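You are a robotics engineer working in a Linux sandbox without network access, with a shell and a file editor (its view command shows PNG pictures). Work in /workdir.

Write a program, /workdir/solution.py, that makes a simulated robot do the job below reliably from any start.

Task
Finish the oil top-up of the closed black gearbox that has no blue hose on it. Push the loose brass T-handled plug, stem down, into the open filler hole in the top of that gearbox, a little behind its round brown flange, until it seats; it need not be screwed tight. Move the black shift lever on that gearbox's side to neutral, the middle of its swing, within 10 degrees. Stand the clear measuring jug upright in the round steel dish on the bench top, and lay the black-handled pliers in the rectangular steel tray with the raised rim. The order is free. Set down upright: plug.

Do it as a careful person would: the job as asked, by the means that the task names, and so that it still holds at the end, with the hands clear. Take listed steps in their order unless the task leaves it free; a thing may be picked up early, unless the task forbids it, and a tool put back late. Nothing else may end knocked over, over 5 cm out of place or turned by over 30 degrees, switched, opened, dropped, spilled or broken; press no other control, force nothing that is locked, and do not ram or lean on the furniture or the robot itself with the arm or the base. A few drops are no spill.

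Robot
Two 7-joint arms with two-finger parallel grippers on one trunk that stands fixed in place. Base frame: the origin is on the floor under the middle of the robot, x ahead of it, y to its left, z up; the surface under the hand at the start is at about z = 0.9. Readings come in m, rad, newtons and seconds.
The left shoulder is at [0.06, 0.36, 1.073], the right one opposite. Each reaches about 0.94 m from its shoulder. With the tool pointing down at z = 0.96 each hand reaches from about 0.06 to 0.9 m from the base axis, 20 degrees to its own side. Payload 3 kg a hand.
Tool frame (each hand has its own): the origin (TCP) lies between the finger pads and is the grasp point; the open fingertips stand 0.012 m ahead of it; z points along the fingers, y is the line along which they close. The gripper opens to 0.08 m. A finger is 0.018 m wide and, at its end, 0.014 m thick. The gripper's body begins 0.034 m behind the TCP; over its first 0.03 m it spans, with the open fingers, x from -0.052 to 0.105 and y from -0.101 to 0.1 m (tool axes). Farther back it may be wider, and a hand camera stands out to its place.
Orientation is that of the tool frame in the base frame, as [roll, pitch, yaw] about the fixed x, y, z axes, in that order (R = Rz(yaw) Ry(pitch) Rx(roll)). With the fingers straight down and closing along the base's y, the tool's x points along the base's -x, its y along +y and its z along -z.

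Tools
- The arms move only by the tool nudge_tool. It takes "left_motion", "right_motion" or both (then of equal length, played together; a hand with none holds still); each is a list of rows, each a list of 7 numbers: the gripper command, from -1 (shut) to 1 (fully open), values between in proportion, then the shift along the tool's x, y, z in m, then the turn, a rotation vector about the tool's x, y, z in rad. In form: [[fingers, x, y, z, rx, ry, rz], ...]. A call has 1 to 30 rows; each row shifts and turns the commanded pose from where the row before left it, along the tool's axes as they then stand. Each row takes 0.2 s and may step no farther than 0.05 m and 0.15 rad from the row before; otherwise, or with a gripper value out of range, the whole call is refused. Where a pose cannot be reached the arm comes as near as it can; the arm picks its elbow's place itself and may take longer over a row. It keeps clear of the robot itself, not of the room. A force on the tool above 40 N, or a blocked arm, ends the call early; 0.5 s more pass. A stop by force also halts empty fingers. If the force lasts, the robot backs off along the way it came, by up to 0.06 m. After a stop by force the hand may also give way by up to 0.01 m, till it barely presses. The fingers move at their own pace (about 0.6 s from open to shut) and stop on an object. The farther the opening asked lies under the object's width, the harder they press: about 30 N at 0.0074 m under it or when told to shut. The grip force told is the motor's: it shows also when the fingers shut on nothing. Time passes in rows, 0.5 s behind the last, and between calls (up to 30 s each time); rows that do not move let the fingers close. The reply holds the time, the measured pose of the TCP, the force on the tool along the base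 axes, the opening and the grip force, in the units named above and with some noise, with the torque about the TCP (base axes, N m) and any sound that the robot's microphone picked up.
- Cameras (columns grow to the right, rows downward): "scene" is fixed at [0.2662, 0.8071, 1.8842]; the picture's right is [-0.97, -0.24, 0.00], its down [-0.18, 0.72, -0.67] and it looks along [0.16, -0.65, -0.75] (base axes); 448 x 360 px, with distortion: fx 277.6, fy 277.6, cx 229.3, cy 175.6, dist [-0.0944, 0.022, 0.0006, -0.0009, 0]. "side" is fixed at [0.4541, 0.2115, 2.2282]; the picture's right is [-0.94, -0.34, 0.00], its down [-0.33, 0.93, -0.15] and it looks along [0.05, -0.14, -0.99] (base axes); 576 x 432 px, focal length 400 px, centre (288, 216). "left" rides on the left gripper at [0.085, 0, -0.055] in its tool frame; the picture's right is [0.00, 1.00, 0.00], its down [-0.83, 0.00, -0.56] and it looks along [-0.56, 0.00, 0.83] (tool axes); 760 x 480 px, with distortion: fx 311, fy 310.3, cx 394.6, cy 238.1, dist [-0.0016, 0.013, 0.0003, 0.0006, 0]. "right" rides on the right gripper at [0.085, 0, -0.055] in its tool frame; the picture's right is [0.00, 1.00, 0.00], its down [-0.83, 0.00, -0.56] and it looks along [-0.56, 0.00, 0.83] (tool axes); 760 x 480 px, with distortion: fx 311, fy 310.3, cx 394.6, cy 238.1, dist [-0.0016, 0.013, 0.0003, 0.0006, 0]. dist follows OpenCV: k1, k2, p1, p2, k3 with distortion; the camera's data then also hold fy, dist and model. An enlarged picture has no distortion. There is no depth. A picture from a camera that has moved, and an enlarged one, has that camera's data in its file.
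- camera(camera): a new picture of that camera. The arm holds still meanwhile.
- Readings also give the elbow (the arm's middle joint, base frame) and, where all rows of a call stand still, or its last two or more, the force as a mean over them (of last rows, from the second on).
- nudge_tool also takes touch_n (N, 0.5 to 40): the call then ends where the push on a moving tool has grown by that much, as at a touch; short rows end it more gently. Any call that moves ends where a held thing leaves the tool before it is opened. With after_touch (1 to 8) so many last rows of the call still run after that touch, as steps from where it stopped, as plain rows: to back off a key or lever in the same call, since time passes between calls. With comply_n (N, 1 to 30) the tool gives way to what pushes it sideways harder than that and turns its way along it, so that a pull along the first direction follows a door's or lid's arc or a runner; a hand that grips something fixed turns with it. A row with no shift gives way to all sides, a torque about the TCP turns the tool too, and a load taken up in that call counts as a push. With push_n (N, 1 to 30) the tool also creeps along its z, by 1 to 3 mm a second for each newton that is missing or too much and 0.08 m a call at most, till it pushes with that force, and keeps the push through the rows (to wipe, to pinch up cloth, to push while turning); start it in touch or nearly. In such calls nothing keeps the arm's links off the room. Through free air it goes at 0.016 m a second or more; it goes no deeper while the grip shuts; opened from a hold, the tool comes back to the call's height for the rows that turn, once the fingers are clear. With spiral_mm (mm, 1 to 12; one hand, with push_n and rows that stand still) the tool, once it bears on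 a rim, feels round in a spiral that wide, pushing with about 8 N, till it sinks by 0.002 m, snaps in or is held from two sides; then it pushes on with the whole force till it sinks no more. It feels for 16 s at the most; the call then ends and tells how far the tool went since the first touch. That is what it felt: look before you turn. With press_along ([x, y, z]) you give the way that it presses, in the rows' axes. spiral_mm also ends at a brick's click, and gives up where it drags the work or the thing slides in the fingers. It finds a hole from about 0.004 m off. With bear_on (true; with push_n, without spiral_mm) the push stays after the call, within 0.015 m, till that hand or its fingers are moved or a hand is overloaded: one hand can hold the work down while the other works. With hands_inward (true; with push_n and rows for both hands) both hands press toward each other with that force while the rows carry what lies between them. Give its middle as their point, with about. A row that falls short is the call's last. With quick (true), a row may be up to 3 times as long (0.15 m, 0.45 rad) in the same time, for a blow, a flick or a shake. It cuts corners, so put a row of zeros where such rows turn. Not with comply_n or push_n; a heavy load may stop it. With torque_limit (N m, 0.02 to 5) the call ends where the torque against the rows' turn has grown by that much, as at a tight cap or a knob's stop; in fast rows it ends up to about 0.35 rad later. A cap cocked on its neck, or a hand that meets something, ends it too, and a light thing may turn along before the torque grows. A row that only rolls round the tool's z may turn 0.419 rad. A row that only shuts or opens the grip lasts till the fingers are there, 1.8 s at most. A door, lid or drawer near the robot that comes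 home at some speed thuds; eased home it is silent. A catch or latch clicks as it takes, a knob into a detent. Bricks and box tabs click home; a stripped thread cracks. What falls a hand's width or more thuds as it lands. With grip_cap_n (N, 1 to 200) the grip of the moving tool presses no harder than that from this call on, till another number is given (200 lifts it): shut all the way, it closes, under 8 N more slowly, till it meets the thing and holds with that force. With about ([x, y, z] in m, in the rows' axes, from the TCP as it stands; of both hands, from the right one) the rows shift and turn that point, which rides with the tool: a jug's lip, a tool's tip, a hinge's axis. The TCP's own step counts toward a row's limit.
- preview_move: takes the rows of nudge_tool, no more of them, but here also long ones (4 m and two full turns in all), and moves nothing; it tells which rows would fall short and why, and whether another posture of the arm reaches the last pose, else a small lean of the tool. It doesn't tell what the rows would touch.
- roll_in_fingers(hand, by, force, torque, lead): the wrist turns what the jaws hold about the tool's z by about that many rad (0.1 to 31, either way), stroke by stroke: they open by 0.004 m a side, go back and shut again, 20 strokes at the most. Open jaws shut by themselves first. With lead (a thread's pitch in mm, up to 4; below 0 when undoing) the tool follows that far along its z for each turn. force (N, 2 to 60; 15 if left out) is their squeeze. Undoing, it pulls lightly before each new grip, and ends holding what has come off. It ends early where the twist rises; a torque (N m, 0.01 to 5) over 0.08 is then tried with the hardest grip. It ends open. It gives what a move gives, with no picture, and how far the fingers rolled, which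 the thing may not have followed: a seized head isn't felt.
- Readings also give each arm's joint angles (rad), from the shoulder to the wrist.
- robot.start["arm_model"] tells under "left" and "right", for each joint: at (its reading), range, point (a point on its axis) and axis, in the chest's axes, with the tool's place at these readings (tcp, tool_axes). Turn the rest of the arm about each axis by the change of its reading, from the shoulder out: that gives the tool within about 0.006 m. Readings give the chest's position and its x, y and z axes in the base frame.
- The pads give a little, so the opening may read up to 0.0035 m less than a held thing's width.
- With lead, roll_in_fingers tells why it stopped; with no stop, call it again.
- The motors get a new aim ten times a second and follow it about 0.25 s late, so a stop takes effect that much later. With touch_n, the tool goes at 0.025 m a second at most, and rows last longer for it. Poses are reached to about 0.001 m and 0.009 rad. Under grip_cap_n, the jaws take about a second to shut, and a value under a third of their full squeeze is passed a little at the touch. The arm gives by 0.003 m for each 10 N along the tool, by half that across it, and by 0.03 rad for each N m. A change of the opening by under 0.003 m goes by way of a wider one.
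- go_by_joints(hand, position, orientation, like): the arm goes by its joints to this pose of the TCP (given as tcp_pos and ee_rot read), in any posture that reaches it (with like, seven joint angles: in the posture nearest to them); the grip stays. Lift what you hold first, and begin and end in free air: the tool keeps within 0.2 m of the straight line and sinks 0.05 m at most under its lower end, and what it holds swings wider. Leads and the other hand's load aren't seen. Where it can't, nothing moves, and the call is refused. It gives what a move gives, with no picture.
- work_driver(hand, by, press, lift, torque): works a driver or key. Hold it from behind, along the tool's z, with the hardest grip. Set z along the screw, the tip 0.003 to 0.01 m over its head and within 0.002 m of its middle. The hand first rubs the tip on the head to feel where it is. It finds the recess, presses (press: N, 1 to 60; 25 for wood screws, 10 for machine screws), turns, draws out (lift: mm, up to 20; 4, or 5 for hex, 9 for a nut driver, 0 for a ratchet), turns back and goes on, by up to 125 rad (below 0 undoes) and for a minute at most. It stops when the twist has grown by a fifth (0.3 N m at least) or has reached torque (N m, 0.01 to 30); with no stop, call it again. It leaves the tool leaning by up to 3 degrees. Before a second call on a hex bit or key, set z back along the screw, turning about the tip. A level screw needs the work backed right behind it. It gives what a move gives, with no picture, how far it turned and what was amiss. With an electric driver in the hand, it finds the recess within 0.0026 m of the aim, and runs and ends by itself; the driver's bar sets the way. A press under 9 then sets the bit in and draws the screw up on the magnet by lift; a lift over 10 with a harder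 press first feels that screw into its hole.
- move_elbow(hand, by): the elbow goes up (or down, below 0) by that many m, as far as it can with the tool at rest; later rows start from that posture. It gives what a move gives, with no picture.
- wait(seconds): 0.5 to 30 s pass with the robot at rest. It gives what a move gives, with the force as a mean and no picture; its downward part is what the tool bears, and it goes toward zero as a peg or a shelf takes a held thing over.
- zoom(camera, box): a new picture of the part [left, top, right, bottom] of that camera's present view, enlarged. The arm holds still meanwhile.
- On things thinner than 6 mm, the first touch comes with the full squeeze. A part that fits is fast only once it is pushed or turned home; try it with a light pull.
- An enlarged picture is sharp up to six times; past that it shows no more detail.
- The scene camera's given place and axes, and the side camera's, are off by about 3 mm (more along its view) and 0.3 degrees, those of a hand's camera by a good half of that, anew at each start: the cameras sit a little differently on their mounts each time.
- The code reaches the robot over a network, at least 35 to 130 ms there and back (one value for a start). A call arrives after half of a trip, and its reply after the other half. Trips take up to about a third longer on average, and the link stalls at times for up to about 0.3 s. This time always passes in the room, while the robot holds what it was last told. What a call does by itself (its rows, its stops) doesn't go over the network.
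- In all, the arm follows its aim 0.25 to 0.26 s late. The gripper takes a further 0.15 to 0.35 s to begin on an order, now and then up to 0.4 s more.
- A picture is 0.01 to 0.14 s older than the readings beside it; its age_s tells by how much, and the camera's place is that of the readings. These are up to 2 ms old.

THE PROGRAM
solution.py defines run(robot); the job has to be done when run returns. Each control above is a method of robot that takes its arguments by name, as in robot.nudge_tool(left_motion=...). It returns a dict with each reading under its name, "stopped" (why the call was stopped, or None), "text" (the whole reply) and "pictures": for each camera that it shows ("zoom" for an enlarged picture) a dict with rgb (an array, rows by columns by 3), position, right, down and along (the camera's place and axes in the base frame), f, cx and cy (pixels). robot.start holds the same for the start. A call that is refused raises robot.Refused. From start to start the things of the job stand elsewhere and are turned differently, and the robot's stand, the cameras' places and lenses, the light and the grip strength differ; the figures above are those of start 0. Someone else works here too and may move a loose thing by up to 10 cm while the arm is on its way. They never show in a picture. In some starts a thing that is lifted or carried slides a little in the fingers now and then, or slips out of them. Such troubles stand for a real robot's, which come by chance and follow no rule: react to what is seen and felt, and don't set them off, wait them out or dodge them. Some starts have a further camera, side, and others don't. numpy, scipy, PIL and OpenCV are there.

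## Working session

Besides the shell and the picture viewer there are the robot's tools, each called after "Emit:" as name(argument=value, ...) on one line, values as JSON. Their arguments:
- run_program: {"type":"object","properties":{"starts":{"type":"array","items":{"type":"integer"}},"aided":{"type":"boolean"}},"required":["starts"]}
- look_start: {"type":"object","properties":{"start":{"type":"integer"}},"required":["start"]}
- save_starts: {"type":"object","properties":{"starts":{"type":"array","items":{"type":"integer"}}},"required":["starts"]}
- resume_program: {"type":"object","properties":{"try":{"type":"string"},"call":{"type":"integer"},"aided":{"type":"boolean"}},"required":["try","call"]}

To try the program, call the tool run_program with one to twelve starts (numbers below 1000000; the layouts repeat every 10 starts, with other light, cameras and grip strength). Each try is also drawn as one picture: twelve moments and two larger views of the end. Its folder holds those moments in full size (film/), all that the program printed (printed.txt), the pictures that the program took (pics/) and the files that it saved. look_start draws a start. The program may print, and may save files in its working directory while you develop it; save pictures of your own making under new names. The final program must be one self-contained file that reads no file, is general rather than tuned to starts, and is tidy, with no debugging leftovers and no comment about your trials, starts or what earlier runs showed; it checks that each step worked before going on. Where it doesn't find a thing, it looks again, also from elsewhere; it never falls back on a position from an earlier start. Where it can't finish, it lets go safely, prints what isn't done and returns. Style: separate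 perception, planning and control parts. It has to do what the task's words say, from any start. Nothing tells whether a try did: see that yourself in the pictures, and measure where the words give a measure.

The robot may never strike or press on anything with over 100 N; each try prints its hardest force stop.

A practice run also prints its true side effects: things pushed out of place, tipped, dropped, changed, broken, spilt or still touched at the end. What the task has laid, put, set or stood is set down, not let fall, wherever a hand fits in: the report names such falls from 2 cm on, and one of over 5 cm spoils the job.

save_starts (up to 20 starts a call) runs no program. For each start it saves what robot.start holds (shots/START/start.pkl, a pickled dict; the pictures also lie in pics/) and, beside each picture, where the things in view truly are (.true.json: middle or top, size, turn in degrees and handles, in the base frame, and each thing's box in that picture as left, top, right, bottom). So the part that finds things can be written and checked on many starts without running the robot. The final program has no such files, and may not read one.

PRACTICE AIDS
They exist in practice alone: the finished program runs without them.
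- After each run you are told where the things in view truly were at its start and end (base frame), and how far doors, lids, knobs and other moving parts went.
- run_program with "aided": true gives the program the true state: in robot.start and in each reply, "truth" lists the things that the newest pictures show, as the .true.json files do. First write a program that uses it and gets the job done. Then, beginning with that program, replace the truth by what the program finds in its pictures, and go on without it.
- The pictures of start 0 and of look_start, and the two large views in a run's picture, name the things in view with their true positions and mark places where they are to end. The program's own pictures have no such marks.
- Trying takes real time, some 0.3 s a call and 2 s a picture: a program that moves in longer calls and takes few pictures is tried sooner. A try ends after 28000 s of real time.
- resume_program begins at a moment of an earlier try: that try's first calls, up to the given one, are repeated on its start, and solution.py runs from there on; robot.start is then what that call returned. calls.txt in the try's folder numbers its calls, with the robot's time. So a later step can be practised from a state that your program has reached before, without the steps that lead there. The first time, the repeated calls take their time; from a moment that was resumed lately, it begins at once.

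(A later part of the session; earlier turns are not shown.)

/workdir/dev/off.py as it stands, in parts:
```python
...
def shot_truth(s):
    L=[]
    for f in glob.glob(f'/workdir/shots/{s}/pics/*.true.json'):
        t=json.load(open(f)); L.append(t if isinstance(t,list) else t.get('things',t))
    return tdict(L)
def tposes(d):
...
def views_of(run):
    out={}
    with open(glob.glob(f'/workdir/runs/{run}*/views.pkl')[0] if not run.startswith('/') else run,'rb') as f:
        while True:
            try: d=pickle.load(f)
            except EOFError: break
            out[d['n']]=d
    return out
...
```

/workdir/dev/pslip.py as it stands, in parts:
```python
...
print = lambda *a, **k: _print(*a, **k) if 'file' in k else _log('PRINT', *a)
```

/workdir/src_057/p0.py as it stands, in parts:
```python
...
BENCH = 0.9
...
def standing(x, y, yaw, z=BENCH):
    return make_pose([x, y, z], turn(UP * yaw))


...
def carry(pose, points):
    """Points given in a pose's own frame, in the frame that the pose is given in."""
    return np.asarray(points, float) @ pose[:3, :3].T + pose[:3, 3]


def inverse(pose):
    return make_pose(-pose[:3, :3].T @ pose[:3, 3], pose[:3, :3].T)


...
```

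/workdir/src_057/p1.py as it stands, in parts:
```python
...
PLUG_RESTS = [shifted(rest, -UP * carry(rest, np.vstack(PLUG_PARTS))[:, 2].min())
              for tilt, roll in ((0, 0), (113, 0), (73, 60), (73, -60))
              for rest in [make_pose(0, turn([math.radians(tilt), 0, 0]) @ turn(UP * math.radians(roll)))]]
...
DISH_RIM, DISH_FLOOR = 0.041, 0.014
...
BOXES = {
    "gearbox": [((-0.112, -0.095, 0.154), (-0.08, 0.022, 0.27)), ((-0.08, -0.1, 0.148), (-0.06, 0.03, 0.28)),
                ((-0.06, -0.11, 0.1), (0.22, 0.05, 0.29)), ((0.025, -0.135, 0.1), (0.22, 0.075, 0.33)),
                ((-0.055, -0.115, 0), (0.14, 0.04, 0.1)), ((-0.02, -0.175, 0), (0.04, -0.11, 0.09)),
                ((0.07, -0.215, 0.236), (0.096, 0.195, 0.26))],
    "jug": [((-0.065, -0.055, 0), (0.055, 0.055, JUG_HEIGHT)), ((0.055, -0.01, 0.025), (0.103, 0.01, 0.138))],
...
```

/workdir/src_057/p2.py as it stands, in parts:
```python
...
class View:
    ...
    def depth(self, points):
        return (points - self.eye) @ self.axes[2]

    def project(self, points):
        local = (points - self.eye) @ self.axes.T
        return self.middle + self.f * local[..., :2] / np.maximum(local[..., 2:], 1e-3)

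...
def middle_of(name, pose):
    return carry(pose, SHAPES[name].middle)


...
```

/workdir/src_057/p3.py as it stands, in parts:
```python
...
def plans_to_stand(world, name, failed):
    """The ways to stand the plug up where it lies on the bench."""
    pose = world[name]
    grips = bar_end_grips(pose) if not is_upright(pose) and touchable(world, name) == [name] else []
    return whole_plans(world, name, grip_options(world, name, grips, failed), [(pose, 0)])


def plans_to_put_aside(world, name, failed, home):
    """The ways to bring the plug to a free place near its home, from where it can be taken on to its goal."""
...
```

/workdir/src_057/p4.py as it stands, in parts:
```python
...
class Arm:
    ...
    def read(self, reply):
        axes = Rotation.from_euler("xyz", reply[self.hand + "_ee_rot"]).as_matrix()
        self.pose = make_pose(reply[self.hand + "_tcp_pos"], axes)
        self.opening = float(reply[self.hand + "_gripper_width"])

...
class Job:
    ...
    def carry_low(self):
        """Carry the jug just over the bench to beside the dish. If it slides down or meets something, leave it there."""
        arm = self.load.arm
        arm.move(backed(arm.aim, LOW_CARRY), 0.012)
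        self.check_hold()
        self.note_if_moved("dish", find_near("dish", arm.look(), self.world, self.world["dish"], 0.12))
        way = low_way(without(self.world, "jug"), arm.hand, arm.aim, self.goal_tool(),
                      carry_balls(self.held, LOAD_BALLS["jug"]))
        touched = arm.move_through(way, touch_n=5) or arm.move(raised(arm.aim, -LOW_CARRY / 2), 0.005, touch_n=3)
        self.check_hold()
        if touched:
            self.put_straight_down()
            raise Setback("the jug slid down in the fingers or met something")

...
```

```bash
cd /workdir && sed -i 's/"""Carry the jug just over the bench to beside the dish. If it slides down or meets something, leave it there."""/"""Carry the jug just over the bench to beside the dish. If it slides or meets something, leave it there."""/' src/p4.py && ./build.sh final && awk 'length>120{print FILENAME": "FNR}' solution.py; ls runs | tail -20; ls runs/* | tail -30; cat dev/off.py; cat dev/drop.py
```

```text
056_start126
056_start133
056_start147
056_start167
057_start170
057_start171
057_start172
057_start173
057_start174
057_start175
057_start176
057_start177
057_start178
057_start179
057_start187
057_start197
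058_start167
058_start175
058_start177
058_start178

runs/058_start175:
calls.txt
film
film.png
log.txt
pics
printed.txt
solution.py
views.pkl

runs/058_start177:
calls.txt
film
film.png
log.txt
pics
printed.txt
solution.py
views.pkl

runs/058_start178:
calls.txt
film
film.png
log.txt
pics
printed.txt
solution.py
views.pkl
import sys,json,glob,pickle,time,cv2,numpy as np
np.set_printoptions(precision=4,suppress=True,linewidth=170)
def load_src(parts=('p0','p1','p2','p3','p4')):
    g={}
    exec(compile(''.join(open(f'/workdir/src/{p}.py').read() for p in parts),'sol','exec'),g); return g
G=load_src(); globals().update({k:v for k,v in G.items() if not k.startswith('__')})
def tool_of(c):
    r,d,a=[np.array(c[k]) for k in('right','down','along')]
    y=r; z=-0.563*d+0.8264*a; x=-0.8264*d-0.563*a
    return make_pose(np.array(c['position'])-0.085*x+0.055*z,np.column_stack([x,y,z]))
def vw(c,w=0.08): return View(c,tool_of(c),w)
def png(path,w=0.08):
    c=json.load(open(path[:-4]+'.json')); c['rgb']=cv2.imread(path)[...,::-1]; return vw(c,w)
def tdict(lists):
    d={}
    for t in lists:
        for x in t: d.setdefault(x['name'],{}).update(x)
    return d
def shot_truth(s):
    L=[]
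    for f in glob.glob(f'/workdir/shots/{s}/pics/*.true.json'):
        t=json.load(open(f)); L.append(t if isinstance(t,list) else t.get('things',t))
    return tdict(L)
def tposes(d):
    o={}
    if 'bolted shift lever' in d: p=d['bolted shift lever']['pivot']; o['gearbox']=standing(p[0]+.006,p[1]+.1005,0)
    if 'centre' in d.get('bolted gearbox', {}): p = d['bolted gearbox']['centre']; o['gearbox'] = standing(p[0] - .069, p[1] + .0165, 0)
    if 'measuring jug' in d: t=d['measuring jug']; a=np.radians(t['yaw']); o['jug']=standing(t['centre'][0]-.0145*np.cos(a),t['centre'][1]-.0145*np.sin(a),a,t['foot_top_z'][0])
    if 'parts dish' in d and 'top' in d['parts dish']: o['dish']=standing(*d['parts dish']['top'][:2],0)
    if 'drying tray' in d and 'top' in d['drying tray']: t=d['drying tray']; o['tray']=standing(*t['top'][:2],np.radians(t['yaw']))
    if 'circlip pliers' in d: t=d['circlip pliers']; o['pliers']=standing(*t['centre'][:2],np.radians(t['yaw']),t['foot_top_z'][0]+.002)@inverse(standing(.572,.369,-np.pi/2))@standing(0.5585,0.378,np.radians(83.6))
    if 'oil filler plug' in d: t=d['oil filler plug']; o['plug']=standing(*t['centre'][:2],np.radians(t['yaw']),t['foot_top_z'][0])
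    return o
def draw(view,items,gamma=0.7):
    im=(255*(view.rgb[...,::-1]/255.)**gamma).astype(np.uint8).copy()
    im[view.free<0.5]=(im[view.free<0.5]*0.6+np.array([60,0,0])).astype(np.uint8)
    for edges,pose in items:
        for u,v in view.project(carry(pose,edges[:,:3])):
            if abs(u)<5000 and abs(v)<5000: cv2.circle(im,(int(u*16),int(v*16)),14,(0,255,0),-1,cv2.LINE_AA,4)
    return im
def montage(ims,cols,out='/workdir/v/a.png',scale=1):
    ims=[np.pad(i[:480,:760],((0,480-min(480,i.shape[0])),(0,760-min(760,i.shape[1])),(0,0))) for i in ims]
    while len(ims)%cols: ims.append(np.zeros_like(ims[0]))
    im=np.vstack([np.hstack(ims[i:i+cols]) for i in range(0,len(ims),cols)])
    cv2.imwrite(out,cv2.resize(im,None,fx=scale,fy=scale,interpolation=cv2.INTER_AREA))
def views_of(run):
    out={}
    with open(glob.glob(f'/workdir/runs/{run}*/views.pkl')[0] if not run.startswith('/') else run,'rb') as f:
        while True:
            try: d=pickle.load(f)
            except EOFError: break
            out[d['n']]=d
    return out
def mk(d):
    c=dict(d,rgb=cv2.imdecode(d['png'],1)); v=View(c,d['tool'],d['opening'])
    v.free*=np.unpackbits(d['free'])[:v.free.size].reshape(v.free.shape); v.d=d; v.T=tposes(d['truth']); v.n=d['n']; return v
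def draw_plug(v,P,gamma=0.7,crop=0.035):
    im=(255*(v.rgb[...,::-1]/255.)**gamma).astype(np.uint8).copy()
    m=carry(P,PLUG_MIDDLE); c=v.project(m); s=240/(crop*v.f/v.depth(m))
    A=np.array([[s,0,380-s*c[0]],[0,s,240-s*c[1]]]); im=cv2.warpAffine(im,A,(760,480),flags=cv2.INTER_CUBIC)
    for part in G['PLUG_PARTS']:
        px=(v.project(carry(P,part))-c)*s+[380,240]
        cv2.polylines(im,[cv2.convexHull((px*16).astype(np.int32))],True,(0,255,0),1,cv2.LINE_AA,4)
    cv2.putText(im,str(getattr(v,'n','')),(140,20),0,0.7,(0,255,255),2)
    return im
def fit_views(run,name):
    L=[l for l in open(glob.glob(f'/workdir/runs/{run}*/log.txt')[0]) if ' fit [' in l and f' {name} ' in l]
    return sorted({int(l.split('fit [')[1].split(']')[0].split(',')[-1]) for l in L})

# dev: forced drops along the carry, to practise recovery
_D = dict(thing='plug', drops=3, far=(0.02, 0.55))
ATTEMPTS = 10
_rng = np.random.default_rng()
_mv = Arm.move
_TN = {'plug': 'oil filler plug', 'jug': 'measuring jug', 'pliers': 'circlip pliers'}
def _move(s, goal, *a, **k):
    j = _S['job']; L = j.load
    if L and L.arm is s and L.name == _D['thing'] and _D['drops'] and L.plan.grip.widest < 0.02:
        if _D.get('load') is not L: _D['load'] = L; _D['left'] = _rng.uniform(*_D['far'])
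        d = gap(s.aim, goal)[0]
        if d > _D['left'] or 'touch_n' in k:
            if 'touch_n' not in k:
                P = between(s.hand, s.aim, goal, 0.005, 0.05); _mv(s, P[min(len(P) - 1, int(len(P) * _D['left'] / d))], *a)
            _D['drops'] -= 1; s.set_fingers(0.014); s.stay(3); s.set_fingers(0)
            _log('DROP at', s.pose[:3, 3]); _D['report'] = True
            j.check_hold()
        _D['left'] -= d
    return _mv(s, goal, *a, **k)
Arm.move = _move
_nd = Job.need
def _need(s, *a):
    try: _nd(s, *a)
    finally:
        if _D.pop('report', 0):
            t = _T.get(_TN[_D['thing']], {}); P = s.world.get(_D['thing'])
            _log('LIES', t.get('centre'), t.get('tilt'), t.get('yaw'), 'seen', None if P is None else (middle_of(_D['thing'], P).round(3), round(np.degrees(tilt_of(P)))), 'hole', s.world['gearbox'][:2, 3].round(3))
Job.need = _need
def _run(robot):
    job = Job(robot); th = _D['thing']
    _print('done', job.attempt(th, job.seat_plug if th == 'plug' else partial(job.move_into, th)))
    if th != 'plug': _print('stayed', job.has_stayed(th))
    for arm in job.arms.values(): job.go_to_lookout(arm)
```

```bash
cd /workdir && for s in 167 175 177 178; do echo == $s; grep -nE "SLIP|PRINT|STOP [^t]" runs/058_start$s/log.txt | cut -c1-230 | tail -22; done
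```

```text
== 167
28:[ 15  24.5]    mv r 14  [ 0.4407 -0.0014  1.1208] w 0.0003 j7 -0.731 STOP stopped in row 8 (right hand): the held thing left the tool; the commanded pose is now the measured one ['heard: thud']
34:[ 24  38.1] SLIP sq200 leg0 h19 lean12 d(5,-2) t113 z0.91
105:[ 44  68.1]    mv r 1  [0.4596 0.0027 0.9773] w 0.0001 j7 -0.939 STOP stopped in row 1 (right hand): the held thing left the tool; the commanded pose is now the measured one 
106:[ 44  68.1] PRINT plug: stopped in row 1 (right hand): the held thing left the tool; the commanded pose is now the measured one
184:[ 71 111.7]    mv l 1  [ 0.4339 -0.0183  0.9746] w 0.0 j7 -1.417 STOP stopped in row 1 (left hand): the held thing left the tool; the commanded pose is now the measured one 
185:[ 71 111.7] PRINT plug: stopped in row 1 (left hand): the held thing left the tool; the commanded pose is now the measured one
293:[115 186.1]    mv r 5  [0.3726 0.0246 0.9914] w 0.0 j7 0.974 STOP stopped in row 5 (right hand): the held thing left the tool; the commanded pose is now the measured one 
294:[115 186.1] PRINT plug: stopped in row 5 (right hand): the held thing left the tool; the commanded pose is now the measured one
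381:[171 308.1] SLIP sq200 leg20 h35 lean0 d(5,-4) t113 z0.91
490:[208 367.6]    mv l 12 {'touch_n': 3} [ 0.4496 -0.0118  0.9143] w 0.06 j7 0.023 STOP stopped in row 12 (left hand): the force on the tool passed its limit at 40 N (the readings are from after the 
539:[236 409.1]    mv r 14  [ 0.4385 -0.0013  1.2502] w 0.0002 j7 0.037 STOP stopped in row 14 (right hand): the held thing left the tool; the commanded pose is now the measured one ['heard: thud']
546:[246 422.7] SLIP sq200 leg0 h32 lean11 d(-14,-15) t113 z0.91
631:[289 497.5]    mv r 14  [ 0.4401 -0.0007  1.2806] w 0.0001 j7 1.297 STOP stopped in row 14 (right hand): the held thing left the tool; the commanded pose is now the measured one ['heard: thud']
637:[298 510.4] SLIP sq200 leg6 h35 lean11 d(14,-4) t113 z0.91
667:[303 510.4] PRINT plug: no way to take the plug
697:[308 510.4] PRINT plug: no way to take the plug
811:[334 549.8] PRINT plug: no way to take the plug
943:[364 592.3] PRINT plug: no way to take the plug
1075:[394 636.1] PRINT plug: no way to take the plug
1207:[424 678.2] PRINT plug: no way to take the plug
1347:[455 725.2] PRINT plug: no way to take the plug
1471:[484 773.1] PRINT plug: no way to take the plug
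== 175
32:[ 19  36.8]    mv l 14  [0.4359 0.2029 1.2303] w 0.0 j7 -1.084 STOP stopped in row 13 (left hand): the held thing left the tool; the commanded pose is now the measured one ['heard: thud']
38:[ 28  50.1] SLIP sq200 leg4 h30 lean0 d(2,-17) t113 z0.91
100:[ 45  75.8] PRINT plug: the fingers did not close on the plug
250:[109 170.3]    mv l 14  [0.4362 0.2027 1.2258] w 0.0 j7 0.38 STOP stopped in row 13 (left hand): the held thing left the tool; the commanded pose is now the measured one ['heard: thud']
256:[118 182.0] SLIP sq200 leg0 h29 lean0 d(19,-3) t113 z0.91
294:[124 182.0] PRINT plug: no way to take the plug
332:[130 182.0] PRINT plug: no way to take the plug
446:[156 222.1] PRINT plug: no way to take the plug
554:[183 260.1] PRINT plug: no way to take the plug
670:[211 299.3] PRINT plug: no way to take the plug
778:[238 338.2] PRINT plug: no way to take the plug
886:[265 378.2] PRINT plug: no way to take the plug
986:[291 414.9] PRINT plug: no way to take the plug
== 177
352:[162 291.9]    mv r 14  [0.4422 0.0026 1.0974] w 0.0003 j7 -0.723 STOP stopped in row 11 (right hand): the held thing left the tool; the commanded pose is now the measured one ['heard: thud']
358:[171 306.1] SLIP sq200 leg15 h17 lean11 d(5,4) t113 z0.91
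610:[241 411.0]    mv r 14  [ 0.4402 -0.0007  1.0199] w 0.0 j7 -0.456 STOP stopped in row 3 (right hand): the held thing left the tool; the commanded pose is now the measured one 
618:[252 427.7] SLIP sq200 leg0 h9 lean0 d(-4,-3) t113 z0.91
772:[320 544.3]    mv r 14  [ 0.4453 -0.0015  1.01  ] w 0.0 j7 1.525 STOP stopped in row 14 (right hand): the held thing left the tool; the commanded pose is now the measured one ['heard: thud']
780:[331 560.7] SLIP sq200 leg7 h8 lean0 d(-12,4) t73 z0.92
964:[402 659.8]    mv l 5  [0.4413 0.001  0.9814] w 0.0001 j7 -0.92 STOP stopped in row 5 (left hand): the held thing left the tool; the commanded pose is now the measured one 
965:[402 659.8] PRINT plug: stopped in row 5 (left hand): the held thing left the tool; the commanded pose is now the measured one
1077:[451 741.0]    mv r 14  [0.4413 0.0011 1.2549] w 0.0 j7 1.29 STOP stopped in row 14 (right hand): the held thing left the tool; the commanded pose is now the measured one ['heard: thud']
1084:[461 754.3] SLIP sq200 leg0 h32 lean11 d(20,2) t113 z0.91
1122:[477 780.7]    mv l 10  [0.6345 0.0322 0.95  ] w 0.0291 j7 -0.806 STOP stopped in row 10 (left hand): the held thing left the tool; the commanded pose is now the measured one 
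1123:[477 780.7] PRINT plug: stopped in row 10 (left hand): the held thing left the tool; the commanded pose is now the measured one
1240:[530 872.6]    mv r 14  [ 0.4407 -0.001   1.0904] w 0.0 j7 0.463 STOP stopped in row 11 (right hand): the held thing left the tool; the commanded pose is now the measured one ['heard: thud']
1247:[540 887.0] SLIP sq200 leg3 h16 lean0 d(-2,4) t73 z0.92
1484:[634 1010.8]    mv l 1  [ 0.4425 -0.0002  0.9794] w 0.0 j7 -0.058 STOP stopped in row 1 (left hand): the held thing left the tool; the commanded pose is now the measured one 
1485:[634 1010.8] PRINT plug: stopped in row 1 (left hand): the held thing left the tool; the commanded pose is now the measured one
1556:[661 1053.5]    mv l 10 {'touch_n': 3} [ 0.4013 -0.0009  0.9305] w 0.0 j7 -1.133 STOP stopped in row 10 (left hand): the held thing left the tool; the commanded pose is now the measured one 
1628:[684 1088.7]    mv l 12 {'touch_n': 3} [0.391  0.1017 0.9123] w 0.0599 j7 -0.984 STOP stopped in row 12 (left hand): the force on the tool passed its limit at 40 N (the readings are from after the 
1693:[731 1177.3] SLIP sq200 leg9 h6 lean0 d(5,8) t113 z0.91
1812:[780 1260.8]    mv r 14  [0.4373 0.0024 1.2338] w 0.0001 j7 -0.754 STOP stopped in row 13 (right hand): the held thing left the tool; the commanded pose is now the measured one ['heard: thud']
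1819:[790 1275.5] SLIP sq200 leg6 h30 lean0 d(-6,1) t113 z0.91
1953:[850 1376.0] SLIP sq200 leg6 h35 lean0 d(-0,0) t0 z0.92
== 178
273:[100 149.3] PRINT plug: the plug slipped out of the fingers
394:[151 229.2]    mv l 14  [0.3892 0.2002 1.2044] w 0.0 j7 0.527 STOP stopped in row 12 (left hand): the held thing left the tool; the commanded pose is now the measured one ['heard: thud']
400:[160 240.9] SLIP sq200 leg4 h27 lean0 d(-4,3) t113 z0.91
506:[203 306.0]    mv l 14  [0.3927 0.2014 1.2167] w 0.0 j7 1.082 STOP stopped in row 13 (left hand): the held thing left the tool; the commanded pose is now the measured one ['heard: thud']
512:[212 317.9] SLIP sq200 leg4 h28 lean0 d(8,13) t113 z0.91
654:[268 398.0]    mv l 14  [0.3883 0.2007 0.9912] w 0.0001 j7 -0.84 STOP stopped in row 14 (left hand): the held thing left the tool; the commanded pose is now the measured one ['heard: thud']
661:[278 414.9] SLIP sq200 leg1 h6 lean0 d(-2,5) t113 z0.91
754:[315 466.1]    mv l 14  [0.3892 0.1989 1.1651] w 0.0002 j7 -0.873 STOP stopped in row 10 (left hand): the held thing left the tool; the commanded pose is now the measured one ['heard: thud']
760:[324 480.2] SLIP sq200 leg0 h23 lean0 d(-2,2) t113 z0.91
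869:[361 530.1] PRINT plug: the plug slipped out of the fingers
982:[411 606.5]    mv l 14  [0.3916 0.2001 1.1634] w 0.0002 j7 -0.822 STOP stopped in row 10 (left hand): the held thing left the tool; the commanded pose is now the measured one ['heard: thud']
988:[420 620.6] SLIP sq200 leg4 h23 lean0 d(0,-1) t0 z0.92
1064:[448 672.5]    mv l 14  [0.39   0.2002 1.1452] w 0.0 j7 -0.819 STOP stopped in row 8 (left hand): the held thing left the tool; the commanded pose is now the measured one ['heard: thud, thud']
1070:[457 686.8] SLIP sq200 leg7 h21 lean0 d(-9,16) t73 z0.92
1114:[475 716.2] PRINT plug: no way to take the plug
1133:[483 738.3] PRINT plug: no way to take the plug
1201:[505 770.5] PRINT plug: no way to take the plug
1270:[528 817.5] PRINT plug: no way to take the plug
1339:[551 864.7] PRINT plug: no way to take the plug
1400:[573 911.2] PRINT plug: no way to take the plug
1469:[596 956.2] PRINT plug: no way to take the plug
1538:[619 1001.0] PRINT plug: no way to take the plug
```

```bash
cd /workdir && ls runs/058_start167/pics | tail -12; ls runs/058_start175/film; cat dev/side_look.py; python - <<'E'
import json,glob
for f in glob.glob('/workdir/shots/7/pics/*.true.json')[:1]:
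    print(json.dumps(json.load(open(f)))[:3500])
E
```

```text
526_zoom.json
526_zoom.png
529_left.json
529_left.png
530_right.json
530_right.png
531_zoom.json
531_zoom.png
532_zoom.json
532_zoom.png
533_zoom.json
533_zoom.png
00_0s.png
01_23s.png
02_50s.png
03_69s.png
04_94s.png
05_120s.png
06_144s.png
07_182s.png
08_220s.png
09_271s.png
10_338s.png
11_417s.png
def run(robot):
    try:
        job = Job(_Robot(robot)); job.need('gearbox'); G = job.world['gearbox']; _log(G)
        for hand, yaw, place in (('right', np.pi / 2, (-0.09, -0.25, 0.25)), ('left', -np.pi / 2, (-0.09, 0.2, 0.25)), ('right', 0, (-0.25, -0.04, 0.27))):
            arm = job.work_with(hand)
            try:
                job.travel(arm, G @ tool_down(np.add(place, UP * 0.1), yaw)); job.travel(arm, G @ tool_down(place, yaw, -0.7))
                arm.look(); arm.look(carry(G, (-0.07, -0.04, 0.16)), 0.16)
                job.travel(arm, G @ tool_down(np.add(place, UP * 0.1), yaw))
            except Setback as e: print(hand, e)
    except Exception: _log(_tb.format_exc()); _print(_tb.format_exc()[-600:])
{"time_s": 0.0, "things": [{"name": "oil filler plug", "centre": [0.44, 0.0, 0.918], "size": [0.044, 0.023, 0.037], "yaw": -90.0, "tilt": 0, "foot_top_z": [0.9, 0.937], "box": [283, 229, 300, 240]}, {"name": "bolted gearbox", "centre": [0.686, -0.12, 1.065], "size": [0.311, 0.296, 0.33], "yaw": 90.0, "tilt": 0, "foot_top_z": [0.9, 1.23], "box": [127, 218, 273, 361]}, {"name": "bolted shift lever", "centre": [0.615, -0.218, 1.171], "handles": [[0.626, -0.224, 1.189]], "moves": "turns", "axis": [0.0, 1.0, 0.0], "pivot": [0.611, -0.204, 1.166], "now": 31.9, "shut_open": [-32.0, 32.0], "box": [156, 235, 178, 248]}, {"name": "measuring jug", "centre": [0.444, -0.181, 0.972], "size": [0.173, 0.12, 0.145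], "yaw": -77.0, "tilt": 0, "foot_top_z": [0.9, 1.045], "handles": [[0.462, -0.26, 0.98]], "box": [187, 177, 254, 235]}, {"name": "parts dish", "top": [0.651, -0.411, 0.914], "size": [0.094, 0.094], "yaw": 127.0}, {"name": "circlip pliers", "centre": [0.572, 0.219, 0.905], "size": [0.18, 0.054, 0.014], "yaw": -90.0, "tilt": 0, "foot_top_z": [0.898, 0.912], "box": [329, 289, 392, 326]}, {"name": "drying tray", "top": [0.383, 0.43, 0.901], "size": [0.22, 0.16], "yaw": 116.0}, {"name": "bolted output coupling", "centre": [0.52, -0.14, 1.112], "moves": "turns", "axis": [1.0, 0.0, 0.0], "pivot": [0.8, -0.14, 1.112], "now": 0.0, "shut_open": [0.0, 360.0], "box": [199, 207, 247, 233]}, {"name": "bolt shank", "centre": [0.7, -0.27, 1.148], "moves": "slides", "axis": [0.0, 1.0, 0.0], "now": 0.0, "shut_open": [0.0, 0.063], "box": [119, 269, 148, 281]}, {"name": "inner mounting bolt", "centre": [0.7, -0.307, 1.148], "handles": [[0.7, -0.308, 1.148]], "moves": "turns", "axis": [0.0, 1.0, 0.0], "pivot": [0.7, -0.238, 1.148], "now": 0.0, "shut_open": [0.0, 14283.0], "box": [113, 266, 122, 275]}]}
```

View /workdir/runs/058_start175/film.png

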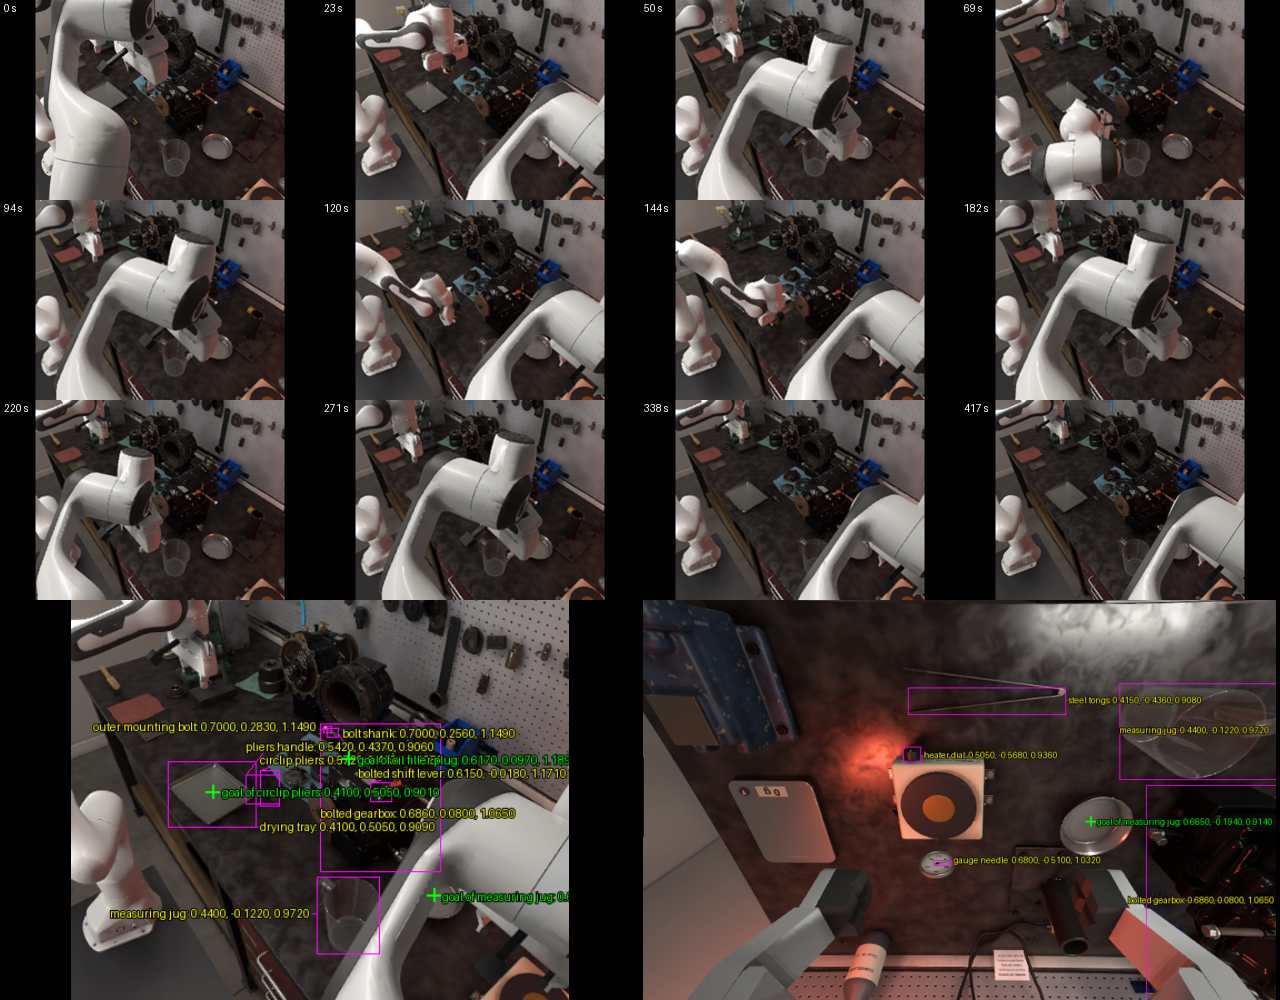

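```bash
cd /workdir && grep -l "(-0.09, 0.2, 0.25)" runs/*/solution.py; cat dev/sl1.py; echo ----; cat dev/sl2.py; echo; echo ----; cat dev/sl3.py
```

```text
runs/041_start3/solution.py
exec(open('dev/off.py').read())
def slide_of(view, tool, held):
    poses = varied(tool @ held, tool, [(x, 0, z, tip, 0, 0) for x in (-0.003, 0, 0.003) for tip in (-0.03, 0, 0.03) for z in np.arange(-0.004, 0.045, 0.002)])
    sc = matcher("jug", [view], tool @ held)(poses, 0.002)
    P = poses[np.argmax(sc)]
    return ((inverse(tool) @ P) - held)[2, 3], sc.max(), sc.reshape(9, -1).max(axis=0)
R=[]
for s in (115,126,147,133,167):
    for n,d in views_of(f'053_start{s}').items():
        if d['opening']>0.006 or d['held'] is None: continue
        v=mk(d); t=time.time(); z,sc,prof=slide_of(v,d['tool'],d['held']); t=time.time()-t
        true=(d['tool']@d['held'])[2,3]-np.mean(d['truth']['measuring jug']['foot_top_z'])+0.0725
        R.append((s,n,true*1e3,z*1e3,sc,prof[:7].max(),prof[8:].max(),t))
R=np.array(R); np.set_printoptions(precision=2)
for name,m in (('held',R[:,2]<8),('slid',R[:,2]>=8)):
    r=R[m]; print(name,len(r),'true',r[:,2].min(),r[:,2].max(),'est',r[:,3].min(),r[:,3].max(),'score',r[:,4].min(),r[:,4].max(),'margin',np.sort(r[:,5]-r[:,6])[[0,1,2,-3,-2,-1]],'t',r[:,7].mean())
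----
exec(open('dev/off.py').read())
def slide_of(view, tool, held):
    poses = varied(tool @ held, tool, [(x, 0, z, tip, 0, 0) for x in (-0.003, 0, 0.003) for tip in (-0.03, 0, 0.03) for z in np.arange(-0.004, 0.045, 0.002)])
    sc = matcher("jug", [view], tool @ held)(poses, 0.002)
    P = poses[np.argmax(sc)]
    return ((inverse(tool) @ P) - held)[2, 3], sc.max(), P
ims=[]
for s in (115,126,147,133,167):
    for n,d in views_of(f'053_start{s}').items():
        if d['opening']>0.006 or d['held'] is None: continue
        t=d['truth']['measuring jug']
        true=(d['tool']@d['held'])[2,3]-np.mean(t['foot_top_z'])+0.0725
        if true<0.008: continue
        v=mk(d); z,sc,P=slide_of(v,d['tool'],d['held'])
        print(s,n,round(true*1e3,1),round(z*1e3,1),round(sc,2),t['tilt'],t['foot_top_z'],d['opening'])
        if z<0.012: ims.append(draw(v,[(JUG_EDGES,P)]))
montage(ims,2)

----
exec(open('dev/off.py').read())
D=[]
for s in (115,126,147,133,167):
    for n,d in views_of(f'053_start{s}').items():
        if d['opening']>0.006 or d['held'] is None: continue
        D.append((s,n,d,mk(d)))
for label,E in (('all',JUG_EDGES),('top',JUG_EDGES[JUG_EDGES[:,2]>0.1]),('rim',JUG_EDGES[JUG_EDGES[:,2]>0.14])):
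  for grain in (0.002,0.001):
    def slide_of(view, tool, held):
        poses = varied(tool @ held, tool, [(0, 0, z, tip, swing, 0) for z in np.arange(-0.004, 0.045, 0.001) for tip in (-0.03, 0, 0.03) for swing in np.arange(-0.12, 0.121, 0.03)])
        sc = edge_score([view], E, poses, grain)
        P = poses[np.argmax(sc)]
        prof=sc.reshape(49, -1).max(axis=1)
        return -0.004+0.001*np.argmax(prof), sc.max(), prof
    R=[]
    for s,n,d,v in D:
        t=time.time(); z,sc,prof=slide_of(v,d['tool'],d['held']); t=time.time()-t
        true=(d['tool']@d['held'])[2,3]-np.mean(d['truth']['measuring jug']['foot_top_z'])+0.0725
        R.append((s,n,true*1e3,z*1e3,sc,prof[:16].max(),prof[18:].max(),t))
    R=np.array(R); np.set_printoptions(precision=2)
    for name,m in (('held',R[:,2]<8),('slid',R[:,2]>=8)):
        r=R[m]; print(label,grain,name,len(r),'est %.0f %.0f score %.2f %.2f'%(r[:,3].min(),r[:,3].max(),r[:,4].min(),r[:,4].max()),'margin',np.sort(r[:,5]-r[:,6])[[0,1,2,-3,-2,-1]],'t %.2f'%r[:,7].mean())
```

```bash
cd /workdir && cat > dev/gb1.py <<'E'
exec(open('dev/off.py').read())
def boxes_on(v,Gp,boxes,gamma=0.45,scale=1.6):
    im=(255*(v.rgb[...,::-1]/255.)**gamma).astype(np.uint8).copy()
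    im=cv2.resize(im,None,fx=scale,fy=scale,interpolation=cv2.INTER_CUBIC)
    for k,(lo,hi) in enumerate(boxes):
        C=np.array([(x,y,z) for x in(lo[0],hi[0]) for y in(lo[1],hi[1]) for z in(lo[2],hi[2])])
        for i in range(8):
            for b in(1,2,4):
                if i&b: continue
                P=carry(Gp,np.linspace(C[i],C[i|b],30)); P=P[v.depth(P)>0.03]
                if len(P)>1: cv2.polylines(im,[(v.project(P)*scale*16).astype(np.int32)],False,[(0,255,0),(0,255,255),(255,255,0),(255,0,255),(0,128,255),(255,128,0),(128,128,255),(255,255,255)][k%8],1,cv2.LINE_AA,4)
    return im
if __name__=='__main__':
    V=views_of('041_start3')
    for n,d in V.items(): print(n,d['hand'],d['position'],round(d['f']))
E
python dev/gb1.py; cat runs/041_start3/printed.txt | head
```

```text
3 left [0.2298 0.2701 1.432 ] 311
4 right [ 0.2319 -0.2727  1.4311] 311
5 right [ 0.232  -0.2727  1.4311] 801
6 right [ 0.232  -0.2727  1.4311] 1486
7 left [0.2298 0.2701 1.4321] 770
8 right [ 0.232  -0.2727  1.4311] 812
9 left [0.2298 0.2701 1.4321] 1228
10 right [ 0.232  -0.2727  1.4311] 1069
11 right [ 0.232  -0.2727  1.4311] 1069
12 left [0.2298 0.2701 1.4321] 963
13 right [ 0.232  -0.2727  1.4311] 1858
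14 right [ 0.232  -0.2727  1.4311] 1858
15 right [ 0.232  -0.2727  1.4311] 1860
18 right [ 0.5273 -0.4571  1.1367] 311
19 right [ 0.5272 -0.4571  1.1369] 476
24 left [0.5155 0.1942 1.1362] 311
25 left [0.5155 0.194  1.1363] 520
30 right [ 0.261  -0.1499  1.1573] 311
31 right [ 0.261  -0.15    1.1573] 443
```

```bash
cd /workdir && cat > dev/gb2.py <<'E'
__name__='x'; exec(open('dev/gb1.py').read())
V=views_of('041_start3'); Gp=V[18]['world']['gearbox']; print(Gp)
ims=[boxes_on(mk(V[n]),Gp,BOXES['gearbox'],scale=1.5) for n in (25,31)]
cv2.imwrite('v/a.png',np.vstack(ims))
E
python dev/gb2.py
```

```text
[[ 0.9998 -0.0183  0.      0.6107]
 [ 0.0183  0.9998 -0.     -0.1046]
 [-0.      0.      1.      0.9   ]
 [ 0.      0.      0.      1.    ]]
```

View /workdir/v/a.png

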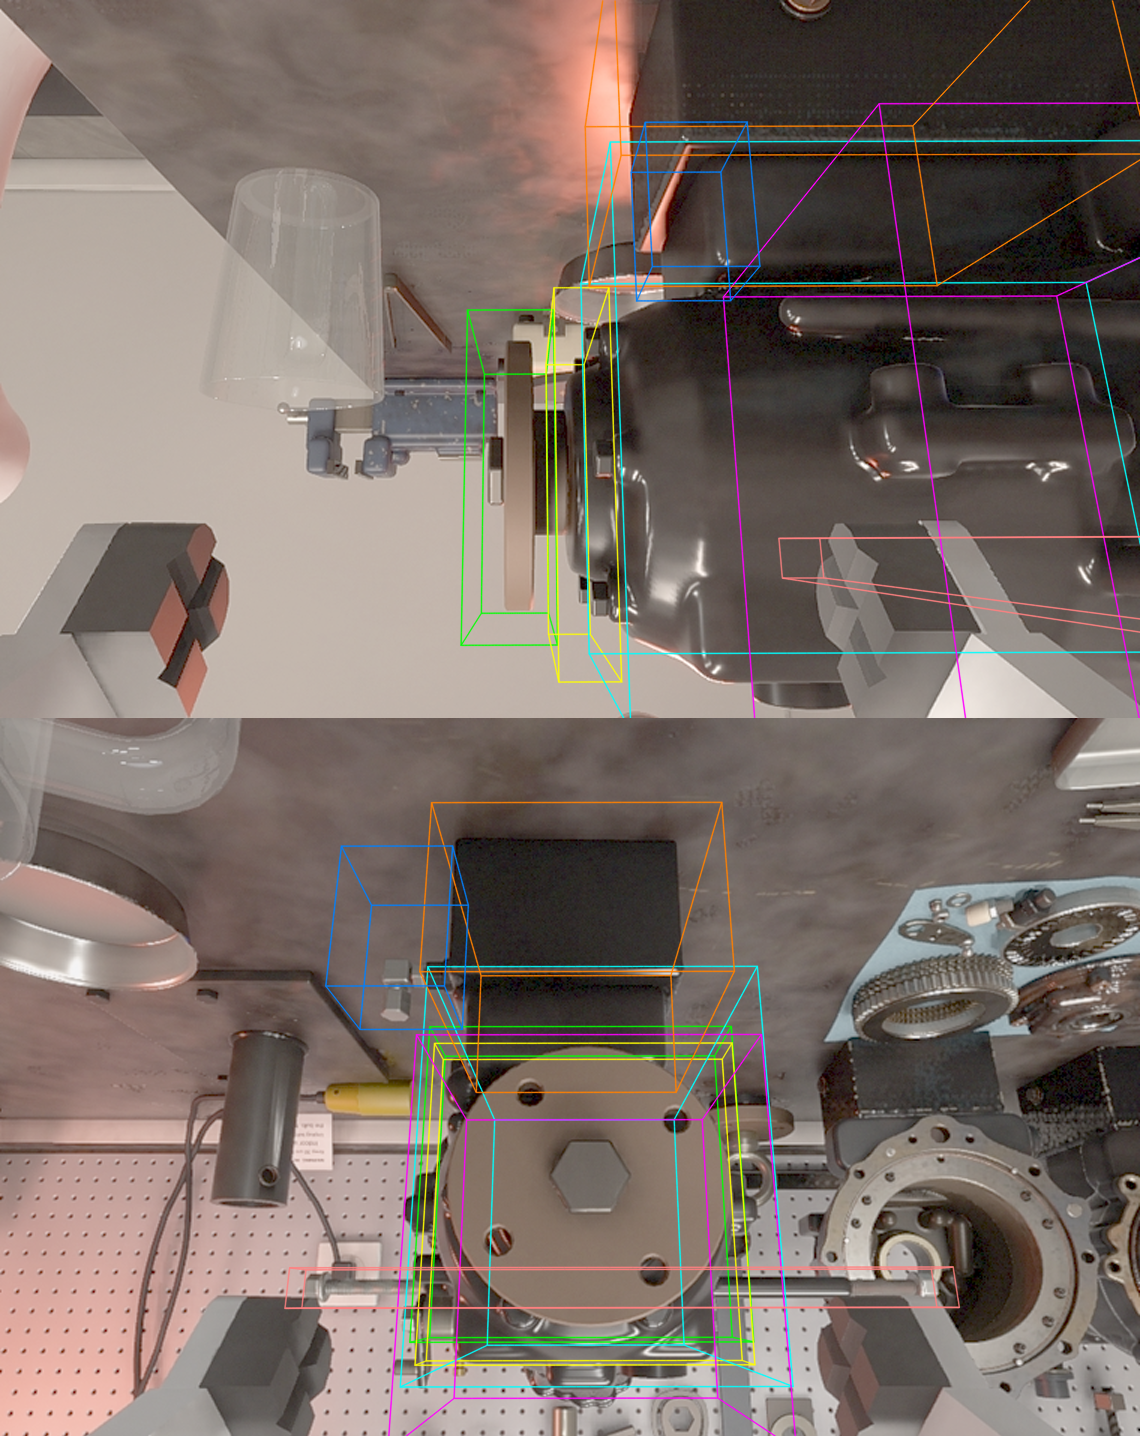

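```bash
cd /workdir && cat > dev/gb3.py <<'E'
__name__='x'; exec(open('dev/gb1.py').read())
V=views_of('041_start3'); Gp=standing(0.617,-0.1035,0); print(tposes(V[18]['truth']).get('gearbox'), V[18]['world']['gearbox'][:3,3])
Gp=V[18]['world']['gearbox'].copy(); Gp[:3,:3]=np.eye(3)
v=mk(V[31]); s=mk(V[25]); r=mk(V[19])
def ray(v,px): return np.append((np.array(px)/1.5-v.middle)/v.f,1)@v.axes
def plane(v,px,axis,val):
    o=carry(inverse(Gp),v.eye); d=Gp[:3,:3].T@ray(v,px); return o+d*(val-o[axis])/d[axis]
for px in((455,838-720),(677,842-720)): print('foot bottom',plane(v,px,2,0))
for px in((452,975-720),(680,972-720)): print('foot top',plane(v,px,0,-0.035))
for px in((440,1210-720),(735,1210-720),(587,1030-720)): print('casing',plane(v,px,0,-0.03))
for px in((750,1225-720),(795,1125-720),(770,1180-720),(408,1200-720)): print('boss',plane(v,px,0,0.06),plane(v,px,0,0.15))
for px in((690,145),(665,275),(1100,250),(780,310),(850,430),(1130,430),(900,365),(900,480)): print('side',plane(s,px,1,0.028),plane(s,px,1,0.05))
ims=[boxes_on(mk(V[n]),Gp,[],scale=1.5,gamma=0.4) for n in (24,19)]
cv2.imwrite('v/a.png',np.vstack(ims))
E
python dev/gb3.py
```

```text
[[ 1.      0.      0.      0.617 ]
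 [ 0.      1.      0.     -0.1035]
 [ 0.      0.      1.      0.9   ]
 [ 0.      0.      0.      1.    ]] [ 0.6107 -0.1046  0.9   ]
foot bottom [-0.0262 -0.1074  0.    ]
foot bottom [-0.0249  0.0204  0.    ]
foot top [-0.035  -0.1032  0.0914]
foot top [-0.035   0.0164  0.0887]
casing [-0.03   -0.1038  0.2135]
casing [-0.03    0.0383  0.2133]
casing [-0.03   -0.0326  0.1199]
boss [0.06   0.0705 0.2101] [0.15   0.096  0.1998]
boss [0.06   0.1044 0.1462] [0.15   0.1372 0.1218]
boss [0.06   0.0852 0.1821] [0.15   0.1139 0.1656]
boss [ 0.06   -0.1402  0.195 ] [ 0.15   -0.1611  0.1814]
side [-0.027   0.028   0.0899] [-0.0326  0.05    0.1018]
side [-0.0394  0.028   0.143 ] [-0.044   0.05    0.1506]
side [0.1249 0.028  0.1325] [0.107  0.05   0.1409]
side [0.0019 0.028  0.1563] [-0.006   0.05    0.1628]
side [0.0225 0.028  0.1999] [0.013  0.05   0.2029]
side [0.1218 0.028  0.2   ] [0.1042 0.05   0.2029]
side [0.0433 0.028  0.1767] [0.032  0.05   0.1815]
side [0.0379 0.028  0.2171] [0.0271 0.05   0.2187]
```

View /workdir/v/a.png

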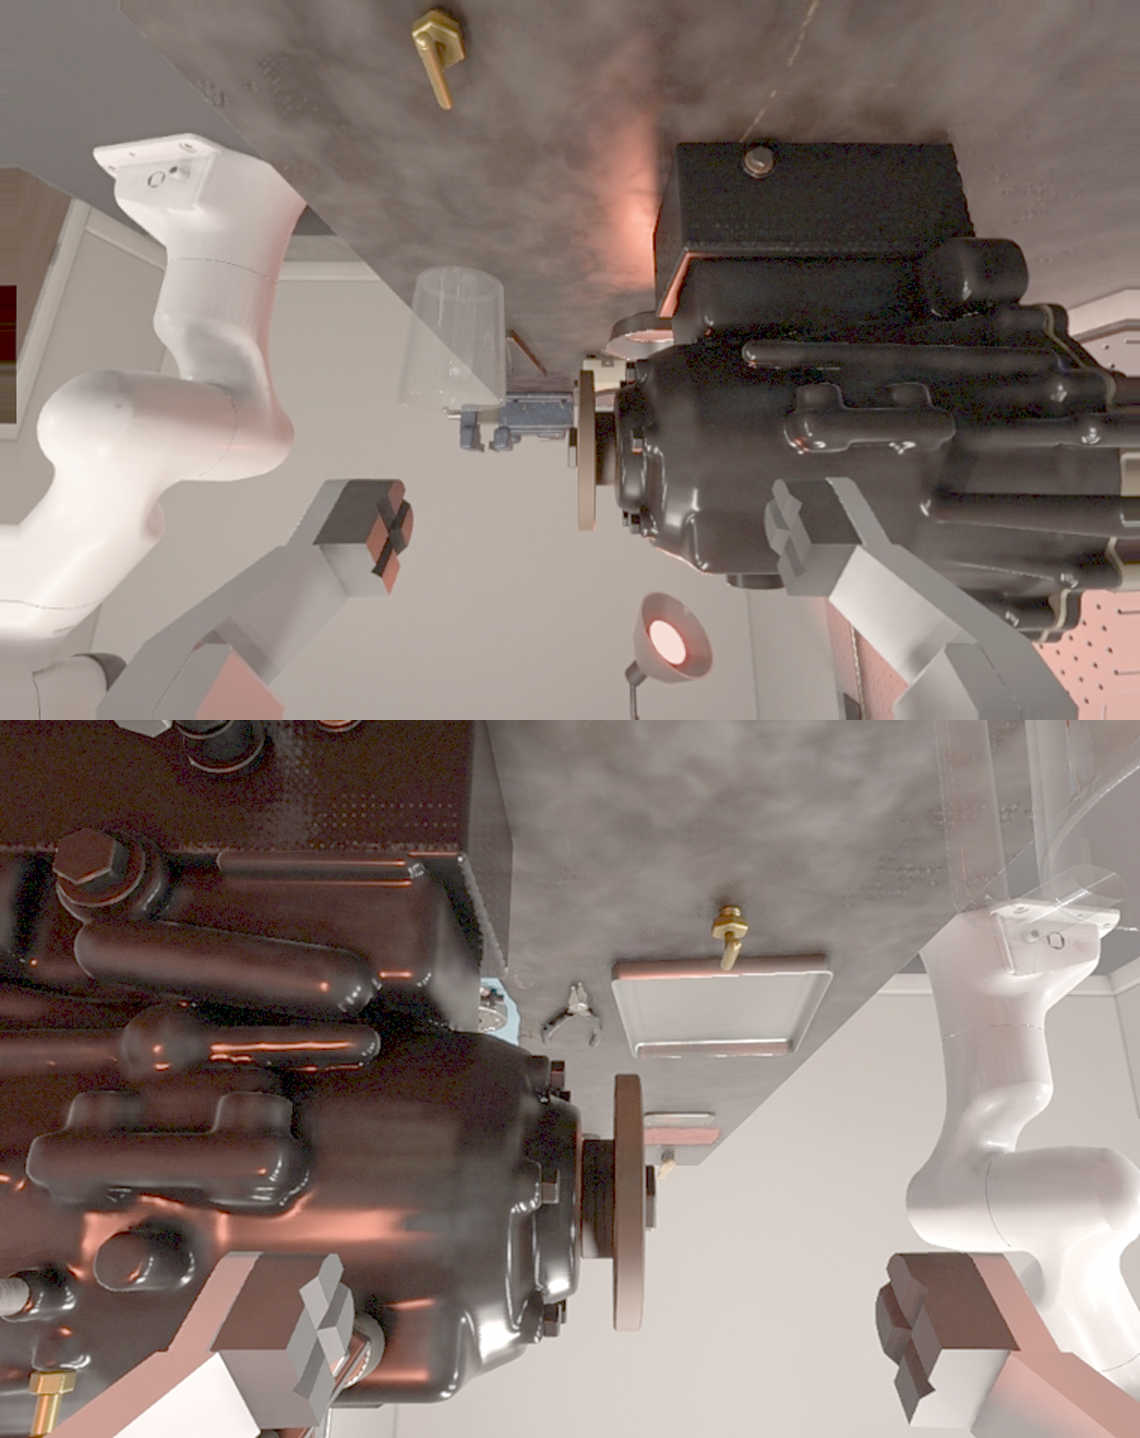

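```bash
cd /workdir && nproc && cat > dev/dz.py <<'E'
exec(open('dev/off.py').read())
from multiprocessing import Pool
def world_of(s):
    W=tposes(shot_truth(s)); home=W['plug']
    W['jug']=standing(*W['dish'][:2,3],np.pi,BENCH+DISH_FLOOR); W['pliers']=W['tray']@standing(0.01,0,0,0.002)
    return W,home
def job(a):
    s,x,y,k=a; W,home=world_of(s); rng=np.random.default_rng(k)
    rest=PLUG_RESTS[rng.choice([1,1,1,2,3])]; P=standing(0,0,rng.uniform(-np.pi,np.pi))@rest
    P[:2,3]+=W['gearbox'][:2,3]+[x,y]-middle_of('plug',P)[:2]; W['plug']=P
    if -0.045<x<0.15 and -0.117<y<0.036: return '#'
    if plans_to_stand(W,'plug',[]): return 's'
    return 'a' if plans_to_put_aside(W,'plug',[],home) else '.'
if __name__=='__main__':
    xs=np.arange(0.12,-0.165,-0.02); ys=np.arange(0.16,-0.165,-0.01)
    with Pool(8) as p:
        for s in map(int,sys.argv[1:]):
            R=np.array(p.map(job,[(s,x,y,i*100+j) for i,x in enumerate(xs) for j,y in enumerate(ys)])).reshape(len(xs),-1)
            print('start',s,'dead',(R=='.').sum(),'stand',(R=='s').sum(),' y from +0.16 to -0.16')
            for x,r in zip(xs,R): print(f'{x:5.2f}',''.join(r))
E
time OMP_NUM_THREADS=1 python dev/dz.py 5 7
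```

```text
2
start 5 dead 162 stand 49  y from +0.16 to -0.16
 0.12 aaaaaa.......###############.....
 0.10 aaaaa........###############.....
 0.08 aaaaa........###############.....
 0.06 aaaaa........###############.....
 0.04 aaaaaa.......###############.....
 0.02 aaaaaaa......###############.....
-0.00 ssaasaaaa....###############.....
-0.02 sssaasaas....###############.....
-0.04 saaaasaaa....###############.....
-0.06 saaaaaasa......................a.
-0.08 saasassaaa...................aaaa
-0.10 ssssaasaasaaaa...aaaa.a.a...sasaa
-0.12 aaaaasaaasaaaa.....a......aaaaaas
-0.14 ssssaaasaaaasaaaaaaaaaaaaaaaaasaa
-0.16 sasaasaaaaaaassassaaasasasassasss
start 7 dead 163 stand 49  y from +0.16 to -0.16
 0.12 aaaa.a.......###############.....
 0.10 aaaaa........###############.....
 0.08 aaaaa........###############.....
 0.06 aaaaa........###############.....
 0.04 aaaaaa.......###############.....
 0.02 aaaaaaa......###############.....
-0.00 ssaasaaaa....###############.....
-0.02 sssaasaas....###############.....
-0.04 saaaasaaa....###############.....
-0.06 saaaaaasa......................a.
-0.08 saasassaaa...................aaaa
-0.10 ssssaasaasaaaa...aaaa.a.a...sasaa
-0.12 aaaaasaaasaaaa.....a......aaaaaas
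-0.14 ssssaaasaaaasaaaaaaaaaaaaaaaaasaa
-0.16 sasaasaaaaaaassassaaasasasassasss
real	0m48.091s
user	1m34.058s
sys	0m0.165s
```

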